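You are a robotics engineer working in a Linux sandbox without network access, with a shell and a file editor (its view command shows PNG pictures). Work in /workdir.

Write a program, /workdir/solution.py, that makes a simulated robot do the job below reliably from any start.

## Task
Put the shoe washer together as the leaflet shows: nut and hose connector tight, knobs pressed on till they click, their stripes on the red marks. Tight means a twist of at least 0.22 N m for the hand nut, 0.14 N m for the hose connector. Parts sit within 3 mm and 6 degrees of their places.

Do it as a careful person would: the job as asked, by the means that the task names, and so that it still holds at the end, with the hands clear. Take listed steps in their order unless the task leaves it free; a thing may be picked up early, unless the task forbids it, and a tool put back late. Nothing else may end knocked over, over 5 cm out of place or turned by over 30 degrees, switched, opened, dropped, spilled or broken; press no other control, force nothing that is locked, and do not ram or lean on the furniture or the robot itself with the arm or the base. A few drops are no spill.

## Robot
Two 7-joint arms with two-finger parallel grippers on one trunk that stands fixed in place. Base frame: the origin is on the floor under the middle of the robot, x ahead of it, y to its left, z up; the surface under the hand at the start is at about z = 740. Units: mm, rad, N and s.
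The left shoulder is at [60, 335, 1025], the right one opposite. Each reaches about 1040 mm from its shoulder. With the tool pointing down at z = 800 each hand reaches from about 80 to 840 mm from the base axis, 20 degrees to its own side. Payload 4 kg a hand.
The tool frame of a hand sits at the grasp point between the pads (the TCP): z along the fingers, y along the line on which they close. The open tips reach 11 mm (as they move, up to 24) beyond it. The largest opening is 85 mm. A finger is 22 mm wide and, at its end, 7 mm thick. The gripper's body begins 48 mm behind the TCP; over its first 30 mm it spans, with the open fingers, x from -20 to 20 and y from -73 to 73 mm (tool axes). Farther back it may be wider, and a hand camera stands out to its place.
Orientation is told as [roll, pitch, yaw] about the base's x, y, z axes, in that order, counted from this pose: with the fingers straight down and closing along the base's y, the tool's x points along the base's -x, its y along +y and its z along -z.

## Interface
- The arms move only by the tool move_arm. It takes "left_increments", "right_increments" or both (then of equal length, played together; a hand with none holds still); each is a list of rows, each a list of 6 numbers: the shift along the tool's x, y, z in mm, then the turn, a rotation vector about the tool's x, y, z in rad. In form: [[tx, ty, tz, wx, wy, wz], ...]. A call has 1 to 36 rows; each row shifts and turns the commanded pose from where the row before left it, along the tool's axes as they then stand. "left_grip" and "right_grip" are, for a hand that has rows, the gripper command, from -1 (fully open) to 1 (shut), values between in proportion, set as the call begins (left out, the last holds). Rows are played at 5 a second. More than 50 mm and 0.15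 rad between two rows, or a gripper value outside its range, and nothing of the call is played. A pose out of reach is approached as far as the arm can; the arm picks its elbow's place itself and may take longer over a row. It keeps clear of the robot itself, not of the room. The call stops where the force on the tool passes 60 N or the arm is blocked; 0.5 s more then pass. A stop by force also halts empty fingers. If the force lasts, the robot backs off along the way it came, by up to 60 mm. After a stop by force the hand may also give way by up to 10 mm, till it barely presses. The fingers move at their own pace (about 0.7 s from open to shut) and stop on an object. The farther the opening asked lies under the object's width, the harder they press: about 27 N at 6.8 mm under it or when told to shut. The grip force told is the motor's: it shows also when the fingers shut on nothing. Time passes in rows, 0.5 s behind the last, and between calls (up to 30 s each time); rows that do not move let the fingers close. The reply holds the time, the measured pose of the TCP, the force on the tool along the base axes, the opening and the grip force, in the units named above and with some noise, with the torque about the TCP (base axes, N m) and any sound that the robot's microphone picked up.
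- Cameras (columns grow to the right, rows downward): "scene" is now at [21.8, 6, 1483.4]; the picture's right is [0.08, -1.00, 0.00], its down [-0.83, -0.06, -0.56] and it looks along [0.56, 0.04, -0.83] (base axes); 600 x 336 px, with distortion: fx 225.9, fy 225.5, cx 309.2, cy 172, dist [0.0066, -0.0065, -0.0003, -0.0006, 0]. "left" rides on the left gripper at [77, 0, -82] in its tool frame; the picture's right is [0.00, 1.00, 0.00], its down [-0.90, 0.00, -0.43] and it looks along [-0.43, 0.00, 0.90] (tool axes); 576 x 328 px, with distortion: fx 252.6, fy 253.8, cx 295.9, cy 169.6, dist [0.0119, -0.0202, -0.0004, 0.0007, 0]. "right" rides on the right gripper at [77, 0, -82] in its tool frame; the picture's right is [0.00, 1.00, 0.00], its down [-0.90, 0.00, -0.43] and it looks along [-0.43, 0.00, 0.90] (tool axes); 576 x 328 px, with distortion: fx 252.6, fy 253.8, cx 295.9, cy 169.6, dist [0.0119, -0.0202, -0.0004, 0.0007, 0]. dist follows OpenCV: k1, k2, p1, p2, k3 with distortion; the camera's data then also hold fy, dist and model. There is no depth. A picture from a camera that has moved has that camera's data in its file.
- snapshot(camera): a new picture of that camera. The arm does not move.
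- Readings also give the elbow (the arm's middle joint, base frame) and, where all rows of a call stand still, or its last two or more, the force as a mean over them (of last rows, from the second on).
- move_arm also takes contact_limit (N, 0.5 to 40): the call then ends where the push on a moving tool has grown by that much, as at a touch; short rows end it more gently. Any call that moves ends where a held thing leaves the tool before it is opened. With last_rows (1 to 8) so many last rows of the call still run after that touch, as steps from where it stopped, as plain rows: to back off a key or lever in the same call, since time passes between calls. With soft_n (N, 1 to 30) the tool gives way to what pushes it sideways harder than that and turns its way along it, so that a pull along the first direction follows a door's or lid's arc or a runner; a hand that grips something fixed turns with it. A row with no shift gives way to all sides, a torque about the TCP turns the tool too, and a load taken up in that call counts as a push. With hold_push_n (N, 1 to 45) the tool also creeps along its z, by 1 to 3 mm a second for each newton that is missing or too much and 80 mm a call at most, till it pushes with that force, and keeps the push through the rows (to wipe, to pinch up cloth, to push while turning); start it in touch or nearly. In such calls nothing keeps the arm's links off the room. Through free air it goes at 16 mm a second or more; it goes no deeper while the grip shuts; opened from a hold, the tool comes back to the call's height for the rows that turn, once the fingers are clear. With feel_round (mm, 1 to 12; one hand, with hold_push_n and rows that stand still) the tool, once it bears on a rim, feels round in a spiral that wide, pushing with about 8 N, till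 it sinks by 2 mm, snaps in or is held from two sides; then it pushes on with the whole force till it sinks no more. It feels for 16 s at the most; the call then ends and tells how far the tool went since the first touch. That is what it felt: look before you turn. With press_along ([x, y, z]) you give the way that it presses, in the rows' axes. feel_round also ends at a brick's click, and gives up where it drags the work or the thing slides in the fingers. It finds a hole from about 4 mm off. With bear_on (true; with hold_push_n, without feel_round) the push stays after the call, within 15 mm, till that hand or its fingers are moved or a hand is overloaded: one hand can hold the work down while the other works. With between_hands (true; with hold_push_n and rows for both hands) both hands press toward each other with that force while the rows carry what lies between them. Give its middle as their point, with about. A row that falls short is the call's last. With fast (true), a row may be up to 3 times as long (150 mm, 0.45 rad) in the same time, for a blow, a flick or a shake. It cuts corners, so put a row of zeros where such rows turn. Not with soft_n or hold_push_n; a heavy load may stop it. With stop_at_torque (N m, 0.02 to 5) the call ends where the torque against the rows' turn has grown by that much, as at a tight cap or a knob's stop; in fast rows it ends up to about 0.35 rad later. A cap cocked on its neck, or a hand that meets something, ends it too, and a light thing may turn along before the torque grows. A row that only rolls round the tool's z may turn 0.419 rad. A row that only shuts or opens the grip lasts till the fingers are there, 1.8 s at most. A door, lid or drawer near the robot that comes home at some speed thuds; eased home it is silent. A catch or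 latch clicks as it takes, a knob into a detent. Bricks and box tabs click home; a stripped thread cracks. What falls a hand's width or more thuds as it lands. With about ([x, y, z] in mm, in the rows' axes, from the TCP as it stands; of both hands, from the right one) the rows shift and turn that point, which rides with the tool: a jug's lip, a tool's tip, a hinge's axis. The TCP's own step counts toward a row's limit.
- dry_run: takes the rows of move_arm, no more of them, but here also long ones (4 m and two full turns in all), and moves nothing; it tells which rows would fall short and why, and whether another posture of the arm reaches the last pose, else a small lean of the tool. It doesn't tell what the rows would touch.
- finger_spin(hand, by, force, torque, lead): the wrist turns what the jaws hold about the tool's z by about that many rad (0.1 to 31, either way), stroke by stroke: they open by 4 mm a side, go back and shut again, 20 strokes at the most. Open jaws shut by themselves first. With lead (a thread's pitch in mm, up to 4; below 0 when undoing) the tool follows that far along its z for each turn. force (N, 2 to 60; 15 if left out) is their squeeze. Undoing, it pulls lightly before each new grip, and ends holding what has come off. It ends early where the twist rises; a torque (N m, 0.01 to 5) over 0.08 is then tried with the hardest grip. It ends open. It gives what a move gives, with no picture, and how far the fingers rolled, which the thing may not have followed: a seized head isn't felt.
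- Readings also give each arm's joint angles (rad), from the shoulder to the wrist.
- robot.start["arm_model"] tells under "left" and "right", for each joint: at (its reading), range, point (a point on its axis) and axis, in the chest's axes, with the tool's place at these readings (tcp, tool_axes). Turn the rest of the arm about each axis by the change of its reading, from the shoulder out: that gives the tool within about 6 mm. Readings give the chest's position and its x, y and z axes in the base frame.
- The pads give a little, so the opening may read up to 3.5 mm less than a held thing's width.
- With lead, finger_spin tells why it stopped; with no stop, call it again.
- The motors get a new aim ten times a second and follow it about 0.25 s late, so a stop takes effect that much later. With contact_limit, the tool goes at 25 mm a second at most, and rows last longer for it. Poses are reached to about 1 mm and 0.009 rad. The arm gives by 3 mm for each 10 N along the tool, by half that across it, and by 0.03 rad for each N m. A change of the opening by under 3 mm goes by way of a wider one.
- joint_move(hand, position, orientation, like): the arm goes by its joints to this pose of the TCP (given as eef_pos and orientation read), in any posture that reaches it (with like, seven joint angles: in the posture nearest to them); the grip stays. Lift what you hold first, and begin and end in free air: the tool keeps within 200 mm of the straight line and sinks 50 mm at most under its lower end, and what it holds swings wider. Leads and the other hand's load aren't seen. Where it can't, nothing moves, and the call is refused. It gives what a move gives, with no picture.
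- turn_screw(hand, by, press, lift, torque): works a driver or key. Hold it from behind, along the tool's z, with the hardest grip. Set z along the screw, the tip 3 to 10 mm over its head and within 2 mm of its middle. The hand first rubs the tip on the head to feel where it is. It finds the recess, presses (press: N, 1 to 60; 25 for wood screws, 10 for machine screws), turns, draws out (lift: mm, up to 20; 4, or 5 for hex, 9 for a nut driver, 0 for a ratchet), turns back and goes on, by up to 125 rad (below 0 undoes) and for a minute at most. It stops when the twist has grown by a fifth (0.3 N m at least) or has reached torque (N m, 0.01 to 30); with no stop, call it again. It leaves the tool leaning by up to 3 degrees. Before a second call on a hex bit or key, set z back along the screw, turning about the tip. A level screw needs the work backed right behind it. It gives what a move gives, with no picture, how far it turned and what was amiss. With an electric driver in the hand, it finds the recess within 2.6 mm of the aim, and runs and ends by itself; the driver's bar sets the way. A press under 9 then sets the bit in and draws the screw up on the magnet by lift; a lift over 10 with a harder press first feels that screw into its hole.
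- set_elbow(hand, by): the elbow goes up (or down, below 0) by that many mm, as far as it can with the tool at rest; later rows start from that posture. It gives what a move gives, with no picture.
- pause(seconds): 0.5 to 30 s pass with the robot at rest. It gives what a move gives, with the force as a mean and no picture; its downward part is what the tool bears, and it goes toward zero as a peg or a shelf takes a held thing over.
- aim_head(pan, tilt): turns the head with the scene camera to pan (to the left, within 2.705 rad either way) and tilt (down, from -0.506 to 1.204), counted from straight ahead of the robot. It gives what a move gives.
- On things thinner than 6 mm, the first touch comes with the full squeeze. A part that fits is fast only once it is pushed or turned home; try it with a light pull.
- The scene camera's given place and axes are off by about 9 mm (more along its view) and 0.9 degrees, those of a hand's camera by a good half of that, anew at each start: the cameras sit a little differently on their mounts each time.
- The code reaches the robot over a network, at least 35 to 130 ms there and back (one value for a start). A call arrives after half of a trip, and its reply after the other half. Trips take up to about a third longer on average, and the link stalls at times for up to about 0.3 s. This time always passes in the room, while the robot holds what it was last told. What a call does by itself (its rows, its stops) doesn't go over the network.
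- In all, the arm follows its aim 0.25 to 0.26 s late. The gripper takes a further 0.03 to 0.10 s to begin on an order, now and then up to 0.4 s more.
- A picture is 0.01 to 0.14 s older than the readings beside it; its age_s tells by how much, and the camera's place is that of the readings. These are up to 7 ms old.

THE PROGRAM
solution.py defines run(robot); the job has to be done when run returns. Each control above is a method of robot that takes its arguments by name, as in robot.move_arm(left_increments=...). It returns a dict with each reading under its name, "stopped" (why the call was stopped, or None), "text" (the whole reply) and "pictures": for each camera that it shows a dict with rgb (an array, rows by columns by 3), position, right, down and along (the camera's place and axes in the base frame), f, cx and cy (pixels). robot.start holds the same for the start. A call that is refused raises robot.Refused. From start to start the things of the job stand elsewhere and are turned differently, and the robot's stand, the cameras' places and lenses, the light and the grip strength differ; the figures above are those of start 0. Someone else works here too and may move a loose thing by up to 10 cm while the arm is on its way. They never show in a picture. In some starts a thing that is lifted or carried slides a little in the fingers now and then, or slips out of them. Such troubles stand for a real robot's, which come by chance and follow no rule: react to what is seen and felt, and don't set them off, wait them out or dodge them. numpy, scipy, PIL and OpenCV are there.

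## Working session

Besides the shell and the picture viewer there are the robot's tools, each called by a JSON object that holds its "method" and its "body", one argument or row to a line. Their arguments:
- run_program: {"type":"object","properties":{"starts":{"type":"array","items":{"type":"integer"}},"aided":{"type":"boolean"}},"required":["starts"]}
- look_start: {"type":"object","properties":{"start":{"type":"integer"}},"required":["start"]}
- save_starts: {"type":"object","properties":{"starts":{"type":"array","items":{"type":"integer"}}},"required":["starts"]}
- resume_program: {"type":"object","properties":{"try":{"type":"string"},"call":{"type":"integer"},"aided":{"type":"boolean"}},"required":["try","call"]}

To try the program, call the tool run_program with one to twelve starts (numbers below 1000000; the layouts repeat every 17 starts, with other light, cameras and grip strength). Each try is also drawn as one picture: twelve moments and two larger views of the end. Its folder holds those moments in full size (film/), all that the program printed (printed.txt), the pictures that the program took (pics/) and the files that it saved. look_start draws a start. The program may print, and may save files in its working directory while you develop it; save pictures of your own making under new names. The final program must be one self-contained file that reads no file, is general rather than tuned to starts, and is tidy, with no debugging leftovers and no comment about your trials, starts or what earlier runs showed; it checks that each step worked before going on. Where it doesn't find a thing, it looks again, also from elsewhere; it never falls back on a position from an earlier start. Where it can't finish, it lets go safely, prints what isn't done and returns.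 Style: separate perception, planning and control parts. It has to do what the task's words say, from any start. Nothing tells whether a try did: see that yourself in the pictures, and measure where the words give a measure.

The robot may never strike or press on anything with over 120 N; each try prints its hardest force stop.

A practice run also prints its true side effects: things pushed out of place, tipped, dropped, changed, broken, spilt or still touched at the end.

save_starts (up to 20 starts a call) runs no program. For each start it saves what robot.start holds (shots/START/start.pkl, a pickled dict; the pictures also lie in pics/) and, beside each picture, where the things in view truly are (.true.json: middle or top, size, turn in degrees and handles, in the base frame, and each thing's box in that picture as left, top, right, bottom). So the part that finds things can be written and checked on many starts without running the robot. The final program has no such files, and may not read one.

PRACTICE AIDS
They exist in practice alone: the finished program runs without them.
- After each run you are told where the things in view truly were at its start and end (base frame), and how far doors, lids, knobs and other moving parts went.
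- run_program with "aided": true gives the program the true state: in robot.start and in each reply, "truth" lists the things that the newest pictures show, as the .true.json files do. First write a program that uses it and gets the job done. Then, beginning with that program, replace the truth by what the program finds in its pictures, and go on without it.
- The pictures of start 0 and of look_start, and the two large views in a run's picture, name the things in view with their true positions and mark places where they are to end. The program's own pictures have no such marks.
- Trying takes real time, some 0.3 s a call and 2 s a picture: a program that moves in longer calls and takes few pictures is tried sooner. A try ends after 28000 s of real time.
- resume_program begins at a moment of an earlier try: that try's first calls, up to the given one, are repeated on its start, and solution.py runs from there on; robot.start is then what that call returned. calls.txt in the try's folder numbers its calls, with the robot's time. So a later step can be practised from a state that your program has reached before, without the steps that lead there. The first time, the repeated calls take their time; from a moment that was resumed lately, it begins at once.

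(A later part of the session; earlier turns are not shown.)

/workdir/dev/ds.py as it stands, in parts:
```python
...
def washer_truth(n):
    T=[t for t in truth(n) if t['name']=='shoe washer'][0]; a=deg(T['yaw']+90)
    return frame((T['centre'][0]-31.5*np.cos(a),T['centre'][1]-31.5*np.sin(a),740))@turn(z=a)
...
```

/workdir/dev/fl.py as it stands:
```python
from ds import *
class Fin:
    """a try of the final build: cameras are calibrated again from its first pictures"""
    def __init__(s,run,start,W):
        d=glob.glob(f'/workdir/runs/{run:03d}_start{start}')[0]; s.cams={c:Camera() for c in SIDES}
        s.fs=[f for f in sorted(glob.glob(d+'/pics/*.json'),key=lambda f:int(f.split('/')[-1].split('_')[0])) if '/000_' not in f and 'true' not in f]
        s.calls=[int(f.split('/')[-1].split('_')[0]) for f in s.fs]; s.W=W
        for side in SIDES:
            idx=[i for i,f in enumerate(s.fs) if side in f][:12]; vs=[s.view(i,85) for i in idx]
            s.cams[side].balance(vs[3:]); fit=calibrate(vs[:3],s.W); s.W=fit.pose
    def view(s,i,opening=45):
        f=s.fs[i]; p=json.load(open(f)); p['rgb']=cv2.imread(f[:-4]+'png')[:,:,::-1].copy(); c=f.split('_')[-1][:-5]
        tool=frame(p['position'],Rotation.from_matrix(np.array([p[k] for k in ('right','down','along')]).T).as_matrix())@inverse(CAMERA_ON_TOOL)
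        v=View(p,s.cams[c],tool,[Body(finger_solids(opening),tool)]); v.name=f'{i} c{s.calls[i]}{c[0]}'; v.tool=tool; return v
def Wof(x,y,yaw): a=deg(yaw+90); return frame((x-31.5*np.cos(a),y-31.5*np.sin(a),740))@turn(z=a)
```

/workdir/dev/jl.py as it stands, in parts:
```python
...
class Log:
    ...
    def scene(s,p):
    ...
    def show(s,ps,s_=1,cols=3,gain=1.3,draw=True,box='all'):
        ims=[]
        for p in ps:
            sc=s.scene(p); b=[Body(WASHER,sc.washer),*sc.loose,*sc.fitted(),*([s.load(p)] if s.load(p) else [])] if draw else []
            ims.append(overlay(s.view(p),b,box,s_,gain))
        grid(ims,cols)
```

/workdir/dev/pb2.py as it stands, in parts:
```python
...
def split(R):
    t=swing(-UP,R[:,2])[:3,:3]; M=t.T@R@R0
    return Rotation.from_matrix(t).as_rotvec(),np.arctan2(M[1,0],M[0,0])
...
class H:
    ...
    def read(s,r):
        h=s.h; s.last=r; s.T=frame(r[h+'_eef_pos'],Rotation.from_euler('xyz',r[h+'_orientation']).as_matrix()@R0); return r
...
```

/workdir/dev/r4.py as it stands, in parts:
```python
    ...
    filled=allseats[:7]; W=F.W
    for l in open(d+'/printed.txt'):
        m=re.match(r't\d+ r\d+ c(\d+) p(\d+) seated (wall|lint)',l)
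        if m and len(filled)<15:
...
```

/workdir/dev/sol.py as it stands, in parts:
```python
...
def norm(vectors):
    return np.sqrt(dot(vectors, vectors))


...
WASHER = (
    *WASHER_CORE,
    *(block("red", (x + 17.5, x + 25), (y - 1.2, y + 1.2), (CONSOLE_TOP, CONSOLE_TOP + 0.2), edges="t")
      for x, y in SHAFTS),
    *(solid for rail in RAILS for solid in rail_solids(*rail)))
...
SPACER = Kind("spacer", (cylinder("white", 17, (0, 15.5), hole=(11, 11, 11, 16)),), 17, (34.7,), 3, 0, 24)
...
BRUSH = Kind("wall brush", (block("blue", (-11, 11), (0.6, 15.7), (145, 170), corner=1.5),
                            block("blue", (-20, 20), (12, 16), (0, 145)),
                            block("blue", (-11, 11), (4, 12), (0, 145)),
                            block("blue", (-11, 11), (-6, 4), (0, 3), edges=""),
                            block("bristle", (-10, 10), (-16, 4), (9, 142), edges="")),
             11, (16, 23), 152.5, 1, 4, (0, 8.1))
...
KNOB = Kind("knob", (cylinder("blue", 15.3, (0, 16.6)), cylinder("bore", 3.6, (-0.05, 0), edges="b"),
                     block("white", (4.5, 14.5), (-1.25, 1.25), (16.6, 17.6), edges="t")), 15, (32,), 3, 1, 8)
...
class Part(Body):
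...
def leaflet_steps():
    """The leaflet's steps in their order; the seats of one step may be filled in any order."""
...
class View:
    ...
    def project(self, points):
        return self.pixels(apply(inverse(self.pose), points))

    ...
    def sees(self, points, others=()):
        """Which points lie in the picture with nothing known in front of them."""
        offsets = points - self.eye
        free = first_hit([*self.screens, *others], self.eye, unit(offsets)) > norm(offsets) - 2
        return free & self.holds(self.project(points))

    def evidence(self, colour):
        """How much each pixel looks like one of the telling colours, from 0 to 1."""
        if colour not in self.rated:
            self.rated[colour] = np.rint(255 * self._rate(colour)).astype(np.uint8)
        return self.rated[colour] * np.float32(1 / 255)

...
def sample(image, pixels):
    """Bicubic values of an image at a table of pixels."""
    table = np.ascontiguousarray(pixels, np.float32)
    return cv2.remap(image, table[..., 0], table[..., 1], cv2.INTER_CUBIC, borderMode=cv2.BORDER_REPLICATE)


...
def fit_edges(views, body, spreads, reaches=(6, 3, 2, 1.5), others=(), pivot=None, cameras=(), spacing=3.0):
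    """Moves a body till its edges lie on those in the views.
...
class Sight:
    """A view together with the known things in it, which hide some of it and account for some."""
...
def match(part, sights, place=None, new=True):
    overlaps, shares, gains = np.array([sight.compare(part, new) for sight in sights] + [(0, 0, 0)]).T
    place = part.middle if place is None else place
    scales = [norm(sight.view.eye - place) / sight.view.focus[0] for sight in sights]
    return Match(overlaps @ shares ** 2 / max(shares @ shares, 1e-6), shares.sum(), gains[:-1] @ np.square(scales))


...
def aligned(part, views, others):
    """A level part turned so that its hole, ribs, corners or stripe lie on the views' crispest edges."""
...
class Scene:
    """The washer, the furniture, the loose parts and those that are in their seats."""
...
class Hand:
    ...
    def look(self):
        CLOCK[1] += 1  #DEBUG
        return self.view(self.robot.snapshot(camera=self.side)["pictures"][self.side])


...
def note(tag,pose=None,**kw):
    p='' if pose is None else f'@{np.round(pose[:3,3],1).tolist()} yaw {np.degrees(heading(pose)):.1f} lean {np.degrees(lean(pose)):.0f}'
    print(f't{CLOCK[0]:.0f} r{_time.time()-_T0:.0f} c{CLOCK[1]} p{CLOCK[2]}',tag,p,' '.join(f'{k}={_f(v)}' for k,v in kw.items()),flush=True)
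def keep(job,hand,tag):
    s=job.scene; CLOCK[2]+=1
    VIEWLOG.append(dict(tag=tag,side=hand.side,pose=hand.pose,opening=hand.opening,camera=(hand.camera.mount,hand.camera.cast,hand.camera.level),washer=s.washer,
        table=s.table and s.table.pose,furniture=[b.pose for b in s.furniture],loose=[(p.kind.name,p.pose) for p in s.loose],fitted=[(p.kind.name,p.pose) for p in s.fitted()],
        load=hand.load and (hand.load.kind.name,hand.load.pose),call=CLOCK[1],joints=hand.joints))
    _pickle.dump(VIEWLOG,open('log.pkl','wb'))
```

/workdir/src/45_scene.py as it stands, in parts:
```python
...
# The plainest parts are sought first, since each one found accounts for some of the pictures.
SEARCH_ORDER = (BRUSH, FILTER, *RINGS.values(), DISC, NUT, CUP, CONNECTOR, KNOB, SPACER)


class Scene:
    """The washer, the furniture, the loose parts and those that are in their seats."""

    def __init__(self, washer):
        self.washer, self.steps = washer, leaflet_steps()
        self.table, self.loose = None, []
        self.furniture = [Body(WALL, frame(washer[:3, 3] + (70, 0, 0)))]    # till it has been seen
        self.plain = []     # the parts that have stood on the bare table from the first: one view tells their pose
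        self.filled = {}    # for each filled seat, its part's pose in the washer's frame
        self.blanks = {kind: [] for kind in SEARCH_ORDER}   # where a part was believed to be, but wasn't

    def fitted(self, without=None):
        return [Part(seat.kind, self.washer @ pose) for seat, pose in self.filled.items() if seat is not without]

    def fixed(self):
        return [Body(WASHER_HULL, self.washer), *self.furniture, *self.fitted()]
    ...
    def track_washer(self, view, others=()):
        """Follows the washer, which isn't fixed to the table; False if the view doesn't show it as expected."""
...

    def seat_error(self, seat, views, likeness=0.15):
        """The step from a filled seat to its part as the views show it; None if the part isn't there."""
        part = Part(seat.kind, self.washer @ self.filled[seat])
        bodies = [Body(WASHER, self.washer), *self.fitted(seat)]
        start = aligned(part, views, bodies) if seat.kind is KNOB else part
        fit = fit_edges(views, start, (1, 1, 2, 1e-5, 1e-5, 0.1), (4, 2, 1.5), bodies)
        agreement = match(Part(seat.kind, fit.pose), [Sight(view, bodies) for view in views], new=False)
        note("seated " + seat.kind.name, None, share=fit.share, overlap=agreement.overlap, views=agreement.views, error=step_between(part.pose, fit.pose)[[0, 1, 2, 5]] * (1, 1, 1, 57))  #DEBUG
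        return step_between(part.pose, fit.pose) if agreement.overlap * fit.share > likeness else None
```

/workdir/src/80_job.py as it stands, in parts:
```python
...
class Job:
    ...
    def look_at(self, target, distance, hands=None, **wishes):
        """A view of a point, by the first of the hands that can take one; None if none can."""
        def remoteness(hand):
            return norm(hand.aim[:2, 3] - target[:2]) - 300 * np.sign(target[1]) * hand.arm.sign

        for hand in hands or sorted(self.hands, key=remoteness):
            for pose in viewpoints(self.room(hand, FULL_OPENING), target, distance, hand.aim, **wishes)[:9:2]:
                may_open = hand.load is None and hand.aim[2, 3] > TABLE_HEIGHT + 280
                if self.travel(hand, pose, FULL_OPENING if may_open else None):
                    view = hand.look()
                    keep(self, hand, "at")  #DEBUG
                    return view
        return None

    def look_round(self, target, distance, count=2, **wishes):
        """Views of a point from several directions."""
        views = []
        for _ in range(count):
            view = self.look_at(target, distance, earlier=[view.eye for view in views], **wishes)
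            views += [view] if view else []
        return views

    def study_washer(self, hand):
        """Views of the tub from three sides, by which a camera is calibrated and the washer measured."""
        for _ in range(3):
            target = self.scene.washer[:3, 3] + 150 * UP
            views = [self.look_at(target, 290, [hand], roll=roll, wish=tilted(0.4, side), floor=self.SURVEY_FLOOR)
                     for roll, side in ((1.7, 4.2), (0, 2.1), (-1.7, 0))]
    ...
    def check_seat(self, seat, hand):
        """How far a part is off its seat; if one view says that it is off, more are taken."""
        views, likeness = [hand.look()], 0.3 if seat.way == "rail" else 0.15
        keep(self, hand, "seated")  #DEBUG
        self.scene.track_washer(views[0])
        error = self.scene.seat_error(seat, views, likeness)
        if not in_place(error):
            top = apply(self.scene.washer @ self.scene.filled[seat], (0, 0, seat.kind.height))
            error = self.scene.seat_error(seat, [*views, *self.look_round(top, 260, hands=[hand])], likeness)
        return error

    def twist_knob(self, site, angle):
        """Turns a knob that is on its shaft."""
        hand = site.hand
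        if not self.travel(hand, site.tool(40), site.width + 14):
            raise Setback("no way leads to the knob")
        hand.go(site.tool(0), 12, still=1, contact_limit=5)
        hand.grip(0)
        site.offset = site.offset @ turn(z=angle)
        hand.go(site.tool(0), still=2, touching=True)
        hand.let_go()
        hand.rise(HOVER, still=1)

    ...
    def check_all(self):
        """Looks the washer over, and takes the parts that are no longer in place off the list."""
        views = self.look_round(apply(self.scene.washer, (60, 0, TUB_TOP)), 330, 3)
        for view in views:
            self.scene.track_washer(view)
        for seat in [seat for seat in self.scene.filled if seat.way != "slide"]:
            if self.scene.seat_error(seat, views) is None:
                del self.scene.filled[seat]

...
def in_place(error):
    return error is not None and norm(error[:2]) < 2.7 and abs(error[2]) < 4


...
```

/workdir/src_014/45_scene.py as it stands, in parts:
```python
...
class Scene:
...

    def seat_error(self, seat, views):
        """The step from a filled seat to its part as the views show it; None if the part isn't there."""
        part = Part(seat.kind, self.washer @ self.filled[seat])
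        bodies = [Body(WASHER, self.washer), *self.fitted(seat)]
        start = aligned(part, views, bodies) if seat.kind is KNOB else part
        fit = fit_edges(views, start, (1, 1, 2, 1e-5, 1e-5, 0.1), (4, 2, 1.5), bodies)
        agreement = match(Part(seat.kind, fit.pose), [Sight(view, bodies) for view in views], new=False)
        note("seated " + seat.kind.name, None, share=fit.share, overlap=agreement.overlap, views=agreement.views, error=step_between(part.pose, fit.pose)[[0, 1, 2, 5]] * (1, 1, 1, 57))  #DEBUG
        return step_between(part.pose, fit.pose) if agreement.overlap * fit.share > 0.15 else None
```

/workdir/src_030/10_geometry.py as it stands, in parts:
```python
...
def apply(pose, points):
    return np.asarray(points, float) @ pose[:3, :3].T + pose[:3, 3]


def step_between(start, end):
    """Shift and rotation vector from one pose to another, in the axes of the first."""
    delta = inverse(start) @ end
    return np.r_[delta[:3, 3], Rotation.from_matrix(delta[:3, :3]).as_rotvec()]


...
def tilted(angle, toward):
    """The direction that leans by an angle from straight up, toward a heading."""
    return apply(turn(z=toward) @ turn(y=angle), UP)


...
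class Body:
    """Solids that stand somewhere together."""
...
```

View /workdir/v/a.png

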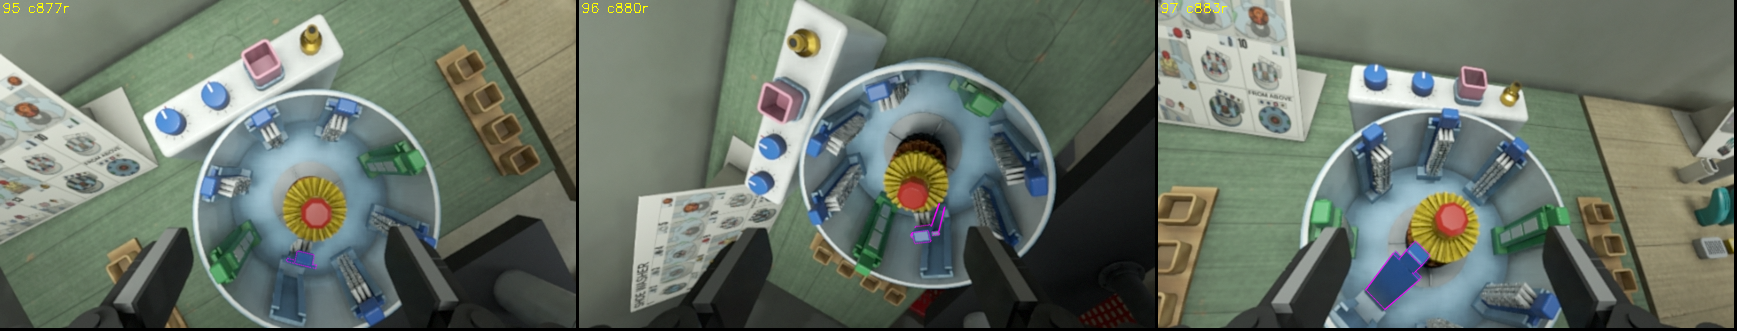

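```bash
cd /workdir/dev; export OMP_NUM_THREADS=1 OPENBLAS_NUM_THREADS=1; python3 - <<'E'
from ed import *
import os
os.chdir('/workdir')
s=open('src/45_scene.py').read()
i=s.index("    def seat_error(")
s=s[:i]+'''    def seat_error(self, seat, views):
        """The step from a filled seat to its part as the views show it; None if the part isn't there."""
        part = Part(seat.kind, self.washer @ self.filled[seat])
        bodies = [Body(WASHER, self.washer), *self.fitted(seat)]
        start = aligned(part, views, bodies) if seat.kind is KNOB else part
        fit = fit_edges(views, start, SEATED, (4, 2, 1.5), bodies)
        seen = Part(seat.kind, fit.pose)
        if seat.way == "rail":
            there = shows_plate(seen, fit.share, views, bodies)
        else:
            there = match(seen, [Sight(view, bodies) for view in views], new=False).overlap * fit.share > 0.15
        note("seated " + seat.kind.name, None, share=fit.share, there=there, error=step_between(part.pose, fit.pose)[[0, 1, 2, 5]] * (1, 1, 1, 57))  #DEBUG
        return step_between(part.pose, fit.pose) if there else None
'''
s=s.replace('''CONNECTOR, KNOB, SPACER)

''','''CONNECTOR, KNOB, SPACER)
SEATED = (1, 1, 2, 1e-5, 1e-5, 0.1)     # how far a part in a seat may be shifted and turned


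def shows_plate(plate, share, views, bodies):
    """Whether views show a plate in its rail, given the share of its edges that they show.

    An empty rail has nearly the plate's outline and colour, so the tab, which stands above it, has to tell.
    """
    tab, rest = (Body(solids, plate.pose) for solids in (plate.solids[:1], plate.solids[1:]))
    crispness = (share + fit_edges(views, tab, SEATED, (4, 2, 1.5), [*bodies, rest]).share) / 2
    core = apply(plate.pose, tab.solids[0].middle + list(itertools.product((-7, 0, 7), (-4, 0, 4), (-4, 3, 10))))
    blue = sum(sample(view.evidence("deep blue"), view.project(core)[None])[0] @ view.sees(core, bodies)
               for view in views) / max(sum(view.sees(core, bodies).sum() for view in views), 1)
    note("plate", None, crisp=crispness, blue=blue)  #DEBUG
    return crispness > (0.7 if len(views) == 1 else 0.55) and (blue > 0.12 or plate.kind is not BRUSH)

''',1)
open('src/45_scene.py','w').write(s)
s=open('src/80_job.py').read()
a=s.index("        views, likeness = [hand.look()]"); b=s.index("    def twist_knob")
s=s[:a]+'''        view = hand.look()
        keep(self, hand, "seated")  #DEBUG
        self.scene.track_washer(view)
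        error = self.scene.seat_error(seat, [view])
        return error if in_place(error) else self.examine_seat(seat, [view], [hand])

    def examine_seat(self, seat, views=(), hands=None):
        """How far a part is off its seat, going by close views from above and from across the tub."""
        top = apply(self.scene.washer @ self.scene.filled[seat], (0, 0, seat.kind.height))
        views = [*views, *self.look_round(top, 260, hands=hands)]
        error = self.scene.seat_error(seat, views)
        if error is None and seat.way == "rail":
            outward = np.arctan2(*(top - self.scene.washer[:3, 3])[1::-1])
            across = [self.look_at(top, 260, hands, wish=tilted(0.6, outward + side)) for side in (-0.6, 0.6)]
            error = self.scene.seat_error(seat, [*filter(None, across)] or views)
        return error

'''+s[b:]
s=s.replace("            if self.scene.seat_error(seat, views) is None:\n","            if self.scene.seat_error(seat, views) is None and self.examine_seat(seat) is None:\n")
open('src/80_job.py','w').write(s)
E
cd ..; grep -n "def tilted" -A8 src/10_geometry.py src/50_paths.py; grep -n "def viewpoints" -A32 src/50_paths.py; grep -n "middle" src/10_geometry.py | head
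```

```text
src/10_geometry.py:87:def tilted(angle, toward):
src/10_geometry.py-88-    """The direction that leans by an angle from straight up, toward a heading."""
src/10_geometry.py-89-    return apply(turn(z=toward) @ turn(y=angle), UP)
src/10_geometry.py-90-
src/10_geometry.py-91-
src/10_geometry.py-92-def swing(source, target):
src/10_geometry.py-93-    """The least rotation, as a pose, that takes one direction to another."""
src/10_geometry.py-94-    axis = np.cross(source, target)
src/10_geometry.py-95-    return turn(*unit(axis) * np.arctan2(norm(axis), dot(source, target)))
187:def viewpoints(room, target, distance, current, wish=UP, roll=None, earlier=(), floor=0.0):
188-    """Tool poses from which the camera sees a point, the best first.
189-
190-    `wish` is the direction to look from, `roll` the last joint's angle to prefer, and `earlier` are
191-    places that it has been seen from and that the new one is to differ from.  The hand stays
192-    `floor` above the table.
193-    """
194-    directions = [UP] + [tilted(tilt, spin) for tilt in (0.25, 0.5, 0.8) for spin in np.arange(12) * np.pi / 6]
195-    poses, costs = [], []
196-    for direction, reach in itertools.product(directions, (distance, distance * 1.35)):
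197-        if first_hit(room.bodies, target + direction * reach, -direction[None])[0] < reach - 25:
198-            continue
199-        likeness = sum(ramp(norm(direction - unit(place - target)), 0.6, 0.1) for place in earlier)
200-        for spin in np.arange(12) * np.pi / 6:
201-            camera = shift(*target + direction * reach) @ swing(UP, direction) @ downward(spin)
202-            poses.append(camera @ inverse(CAMERA_ON_TOOL))
203-            costs.append(2 * norm(direction - wish) + 2 * likeness + 2 * (reach / distance - 1))
204-    if not poses:
205-        return []
206-    poses, arm = np.array(poses), room.arm
207-    strain, rolls = arm.strain(poses), arm.roll(poses)
208-    costs += 0.5 * strain + 0.5 * (1 + poses[:, 2, 2]) + norm(poses[:, :3, 3] - current[:3, 3]) / 600
209-    costs += ramp(arm.lean_out(poses), 0.2, -0.1)
210-    costs += 0.12 * abs(rolls - arm.roll(current)) if roll is None else 0.6 * abs(rolls - roll)
211-    poses = poses[np.argsort(costs)][strain[np.argsort(costs)] < 0.9]
212-    return poses[(room.clearance(poses) >= 20) & (room.heights(poses) >= floor)] if len(poses) else []
108:        middle = np.multiply(signs, (half_x - corner, half_y - corner))
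109:        points += list(middle + corner * np.c_[np.cos(angles), np.sin(angles)])
173:        self.middle = apply(self.place, (0, 0, np.mean(z)))
174:        self.radius = norm(self.outer.corners - self.middle).max()
242:            offset = solid.middle - origin
```

```bash
cd /workdir; python3 - <<'E'
s=open('src/80_job.py').read()
s=s.replace("outward = np.arctan2(*(top - self.scene.washer[:3, 3])[1::-1])","inward = np.arctan2(*(self.scene.washer[:3, 3] - top)[1::-1])").replace("tilted(0.6, outward + side)","tilted(0.6, inward + side)")
open('src/80_job.py','w').write(s)
E
python3 build.py -n; cd dev; export OMP_NUM_THREADS=1 OPENBLAS_NUM_THREADS=1; cat > r7.py <<'E'
from fl import *
import sys,sol
steps=leaflet_steps(); allseats=[s for st in steps for s in st]; rails=steps[7]+steps[8]
LOG=[]
def note(tag,pose=None,**k):
    if tag=='plate': LOG.append((k['crisp'],k['blue']))
shows_plate.__globals__['note']=note
def ev(sc,seat,views,filled):
    sc.filled={s:s.pose for s in [*filled,seat]}
    e=sc.seat_error(seat,views); return (e is not None,in_place(e),*LOG[-1])
out=[]
for d in sys.argv[2:]:
    run,n=int(d.split('/')[-1][:3]),int(d.split('start')[-1])
    F=Fin(run,n,washer_truth(n%17)); sc=Scene(F.W); N=len(F.fs)
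    vs=[F.view(i,85) for i in (0,1,2)]
    for k in (0,2,3,6,7): out.append(('first',n,k,False,*ev(sc,rails[k],vs,[])))
    filled=allseats[:7]
    for l in open(d+'/printed.txt'):
        m=re.match(r't\d+ r\d+ c(\d+) p(\d+) seated (wall|lint)',l)
        if m and len(filled)<15:
            v=F.view(int(m[2])-1,30); sc.filled={s:s.pose for s in filled}; sc.track_washer(v); W=sc.washer
            near=min(rails,key=lambda s:norm((W@s.pose-v.tool)[:2,3]))
            if norm((W@near.pose-v.tool)[:2,3])>45 or near in filled: continue
            out.append(('one',n,rails.index(near),True,*ev(sc,near,[v],filled))); filled=filled+[near]
    if n==300:
        sc.track_washer(F.view(115,30))
        for idx in ([115],[115,116,117]): print(n,idx,ev(sc,rails[6],[F.view(i,30 if i==115 else 85) for i in idx],allseats[:15]))
        continue
    if n==302: print(n,49,ev(sc,rails[2],[F.view(49,30)],allseats[:7]))
    vs=[F.view(i,85) for i in (N-3,N-2,N-1)]; sc.filled={s:s.pose for s in allseats}
    for v in vs: sc.track_washer(v)
    for k,s in enumerate(rails): out.append(('last',n,k,not(n==302 and k==2),*ev(sc,s,vs,allseats)))
for tag in ('first','one','last'):
    r=[x for x in out if x[0]==tag]; print(tag,len(r),'wrong:',[(x[1],x[2],x[4],x[5],round(x[6],2),round(x[7],2)) for x in r if x[4]!=x[3]])
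    b=[x for x in r if x[2]<6]; print('  blue true',np.sort([x[7] for x in b if x[3]])[:8],'false',np.sort([x[7] for x in b if not x[3]])[-4:])
    print('  crisp true',np.sort([x[6] for x in r if x[3]])[:8],'false filters',np.sort([x[6] for x in r if not x[3] and x[2]>5])[-4:])
E
(timeout 250 python3 r7.py x ../runs/030_start30[0-4] ../runs/026_* ../runs/020_start208 > /tmp/a.txt 2>&1 & timeout 250 python3 r7.py x ../runs/030_start30[5-8] ../runs/023_*  ../runs/020_start209 ../runs/020_start215 > /tmp/b.txt 2>&1; wait); cat /tmp/a.txt /tmp/b.txt
```

```text
300 [115] (True, np.True_, 0.8630952380952381, np.float64(0.0))
300 [115, 116, 117] (True, np.True_, 0.7699603272997768, np.float64(0.0))
302 49 (False, False, 0.5659090909090909, np.float64(0.0))
first 75 wrong: []
  blue true [] false [0. 0. 0. 0.]
  crisp true [] false filters [0.45 0.48 0.49 0.53]
one 79 wrong: [(224, 4, False, False, 0.69, np.float64(1.0)), (224, 1, False, False, 0.0, np.float32(0.0)), (224, 0, False, False, 0.72, np.float64(0.02)), (225, 5, False, False, 0.88, np.float64(0.09)), (226, 1, False, False, 0.69, np.float64(1.0)), (226, 0, False, False, 0.0, np.float32(0.0)), (229, 4, False, False, 0.7, np.float64(1.0)), (229, 5, False, False, 0.0, np.float32(0.0)), (208, 7, False, False, 0.47, np.float64(0.0))]
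  blue true [0.   0.   0.   0.02 0.09 0.13 0.14 0.16] false []
  crisp true [0.   0.   0.   0.47 0.69 0.69 0.7  0.7 ] false filters []
last 112 wrong: [(224, 6, False, False, 0.51, np.float64(0.0))]
  blue true [0.56 0.6  0.63 0.66 0.68 0.69 0.7  0.74] false [0.]
  crisp true [0.51 0.57 0.64 0.69 0.7  0.71 0.71 0.72] false filters []
first 70 wrong: []
  blue true [] false [0. 0. 0. 0.]
  crisp true [] false filters [0.46 0.46 0.48 0.51]
one 80 wrong: [(216, 0, False, False, 0.81, np.float64(-0.01)), (219, 7, False, False, 0.0, np.float32(0.0)), (220, 5, False, False, 0.81, np.float64(0.08)), (220, 0, False, False, 0.79, np.float64(-0.01)), (220, 1, False, False, 0.84, np.float64(0.04)), (222, 2, False, False, 0.7, np.float64(1.0)), (222, 1, False, False, 0.7, np.float64(1.0)), (215, 1, False, False, 0.78, np.float64(0.05)), (215, 5, False, False, 0.0, np.float32(0.0)), (215, 0, False, False, 0.87, np.float64(0.05)), (215, 7, False, False, 0.66, np.float64(0.0))]
  blue true [-0.01 -0.01  0.    0.04  0.05  0.05  0.08  0.18] false []
  crisp true [0.   0.   0.66 0.7  0.7  0.71 0.71 0.73] false filters []
last 112 wrong: []
  blue true [0.53 0.54 0.58 0.59 0.65 0.72 0.73 0.73] false []
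  crisp true [0.67 0.67 0.68 0.69 0.7  0.71 0.71 0.71] false filters []
```

```bash
cd /workdir; python3 - <<'E'
s=open('src/45_scene.py').read()
a=s.index("    core = apply(plate.pose"); b=s.index('    note("plate"')
s=s[:a]+'''    core = apply(plate.pose, tab.solids[0].middle + list(itertools.product((-9, 0, 9), (-6, 0, 6), (-12, -7, 0, 10))))
    blues = [value for view in views
             for value in sample(view.evidence("deep blue"), view.project(core)[None])[0][view.sees(core, bodies)]]
    blue = sum(blues) / max(len(blues), 1)
'''+s[b:]
s=s.replace("(0.7 if len(views) == 1 else 0.55) and (blue > 0.12","(0.68 if len(views) == 1 else 0.55) and (blue > 0.1")
open('src/45_scene.py','w').write(s)
E
python3 build.py -n; cd dev; export OMP_NUM_THREADS=1 OPENBLAS_NUM_THREADS=1;(timeout 250 python3 r7.py x ../runs/030_start30[02] ../runs/026_start22[4-9] > /tmp/a.txt 2>&1 & timeout 250 python3 r7.py x ../runs/023_start21[6-9] ../runs/023_start22[02] ../runs/020_start215 > /tmp/b.txt 2>&1; wait); cat /tmp/a.txt /tmp/b.txt; cd ..; python3 build.py -f; python3 -m py_compile solution.py; awk 'length>120' solution.py; grep -nE "DEBUG|note\(|keep\(|CLOCK" solution.py; diff solution.py runs/030_start300/solution.py
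```

```text
300 [115] (True, np.True_, 0.8630952380952381, np.float32(0.0))
300 [115, 116, 117] (True, np.True_, 0.7699603272997768, np.float32(0.0))
302 49 (False, False, 0.5659090909090909, np.float32(0.0))
first 40 wrong: []
  blue true [] false [0. 0. 0. 0.]
  crisp true [] false filters [0.44 0.45 0.49 0.53]
one 47 wrong: [(224, 1, False, False, 0.0, 0.0), (226, 0, False, False, 0.0, 0.0), (229, 5, False, False, 0.0, 0.0)]
  blue true [0.   0.   0.   0.57 0.59 0.59 0.67 0.68] false []
  crisp true [0.   0.   0.   0.69 0.69 0.7  0.7  0.72] false filters []
last 56 wrong: [(224, 6, False, False, 0.51, np.float32(0.0))]
  blue true [0.67 0.67 0.72 0.74 0.75 0.76 0.79 0.8 ] false [0.]
  crisp true [0.51 0.7  0.71 0.71 0.73 0.74 0.74 0.74] false filters []
first 35 wrong: []
  blue true [] false [0. 0. 0. 0.]
  crisp true [] false filters [0.42 0.46 0.48 0.51]
one 56 wrong: [(219, 7, False, False, 0.0, 0.0), (215, 5, False, False, 0.0, 0.0), (215, 7, False, False, 0.66, np.float32(0.0))]
  blue true [0.   0.27 0.44 0.53 0.64 0.67 0.69 0.71] false []
  crisp true [0.   0.   0.66 0.7  0.7  0.71 0.71 0.73] false filters []
last 56 wrong: []
  blue true [0.63 0.66 0.69 0.71 0.72 0.79 0.82 0.82] false []
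  crisp true [0.67 0.67 0.68 0.69 0.71 0.71 0.71 0.71] false filters []
1257,1271d1256
< SEATED = (1, 1, 2, 1e-5, 1e-5, 0.1)     # how far a part in a seat may be shifted and turned
< 
< 
< def shows_plate(plate, share, views, bodies):
<     """Whether views show a plate in its rail, given the share of its edges that they show.
< 
<     An empty rail has nearly the plate's outline and colour, so the tab, which stands above it, has to tell.
<     """
<     tab, rest = (Body(solids, plate.pose) for solids in (plate.solids[:1], plate.solids[1:]))
<     crispness = (share + fit_edges(views, tab, SEATED, (4, 2, 1.5), [*bodies, rest]).share) / 2
<     core = apply(plate.pose, tab.solids[0].middle + list(itertools.product((-9, 0, 9), (-6, 0, 6), (-12, -7, 0, 10))))
<     blues = [value for view in views
<              for value in sample(view.evidence("deep blue"), view.project(core)[None])[0][view.sees(core, bodies)]]
<     blue = sum(blues) / max(len(blues), 1)
<     return crispness > (0.68 if len(views) == 1 else 0.55) and (blue > 0.1 or plate.kind is not BRUSH)
1384c1369
<     def seat_error(self, seat, views):
---
>     def seat_error(self, seat, views, likeness=0.15):
1389,1395c1374,1376
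<         fit = fit_edges(views, start, SEATED, (4, 2, 1.5), bodies)
<         seen = Part(seat.kind, fit.pose)
<         if seat.way == "rail":
<             there = shows_plate(seen, fit.share, views, bodies)
<         else:
<             there = match(seen, [Sight(view, bodies) for view in views], new=False).overlap * fit.share > 0.15
<         return step_between(part.pose, fit.pose) if there else None
---
>         fit = fit_edges(views, start, (1, 1, 2, 1e-5, 1e-5, 0.1), (4, 2, 1.5), bodies)
>         agreement = match(Part(seat.kind, fit.pose), [Sight(view, bodies) for view in views], new=False)
>         return step_between(part.pose, fit.pose) if agreement.overlap * fit.share > likeness else None
2667,2680c2648,2653
<         view = hand.look()
<         self.scene.track_washer(view)
<         error = self.scene.seat_error(seat, [view])
<         return error if in_place(error) else self.examine_seat(seat, [view], [hand])
< 
<     def examine_seat(self, seat, views=(), hands=None):
<         """How far a part is off its seat, going by close views from above and from across the tub."""
<         top = apply(self.scene.washer @ self.scene.filled[seat], (0, 0, seat.kind.height))
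<         views = [*views, *self.look_round(top, 260, hands=hands)]
<         error = self.scene.seat_error(seat, views)
<         if error is None and seat.way == "rail":
<             inward = np.arctan2(*(self.scene.washer[:3, 3] - top)[1::-1])
<             across = [self.look_at(top, 260, hands, wish=tilted(0.6, inward + side)) for side in (-0.6, 0.6)]
<             error = self.scene.seat_error(seat, [*filter(None, across)] or views)
---
>         views, likeness = [hand.look()], 0.3 if seat.way == "rail" else 0.15
>         self.scene.track_washer(views[0])
>         error = self.scene.seat_error(seat, views, likeness)
>         if not in_place(error):
>             top = apply(self.scene.washer @ self.scene.filled[seat], (0, 0, seat.kind.height))
>             error = self.scene.seat_error(seat, [*views, *self.look_round(top, 260, hands=[hand])], likeness)
2767c2740
<             if self.scene.seat_error(seat, views) is None and self.examine_seat(seat) is None:
---
>             if self.scene.seat_error(seat, views) is None:
```

```bash
cd /workdir; cp -r src src_031
```

```text
(no output)
```

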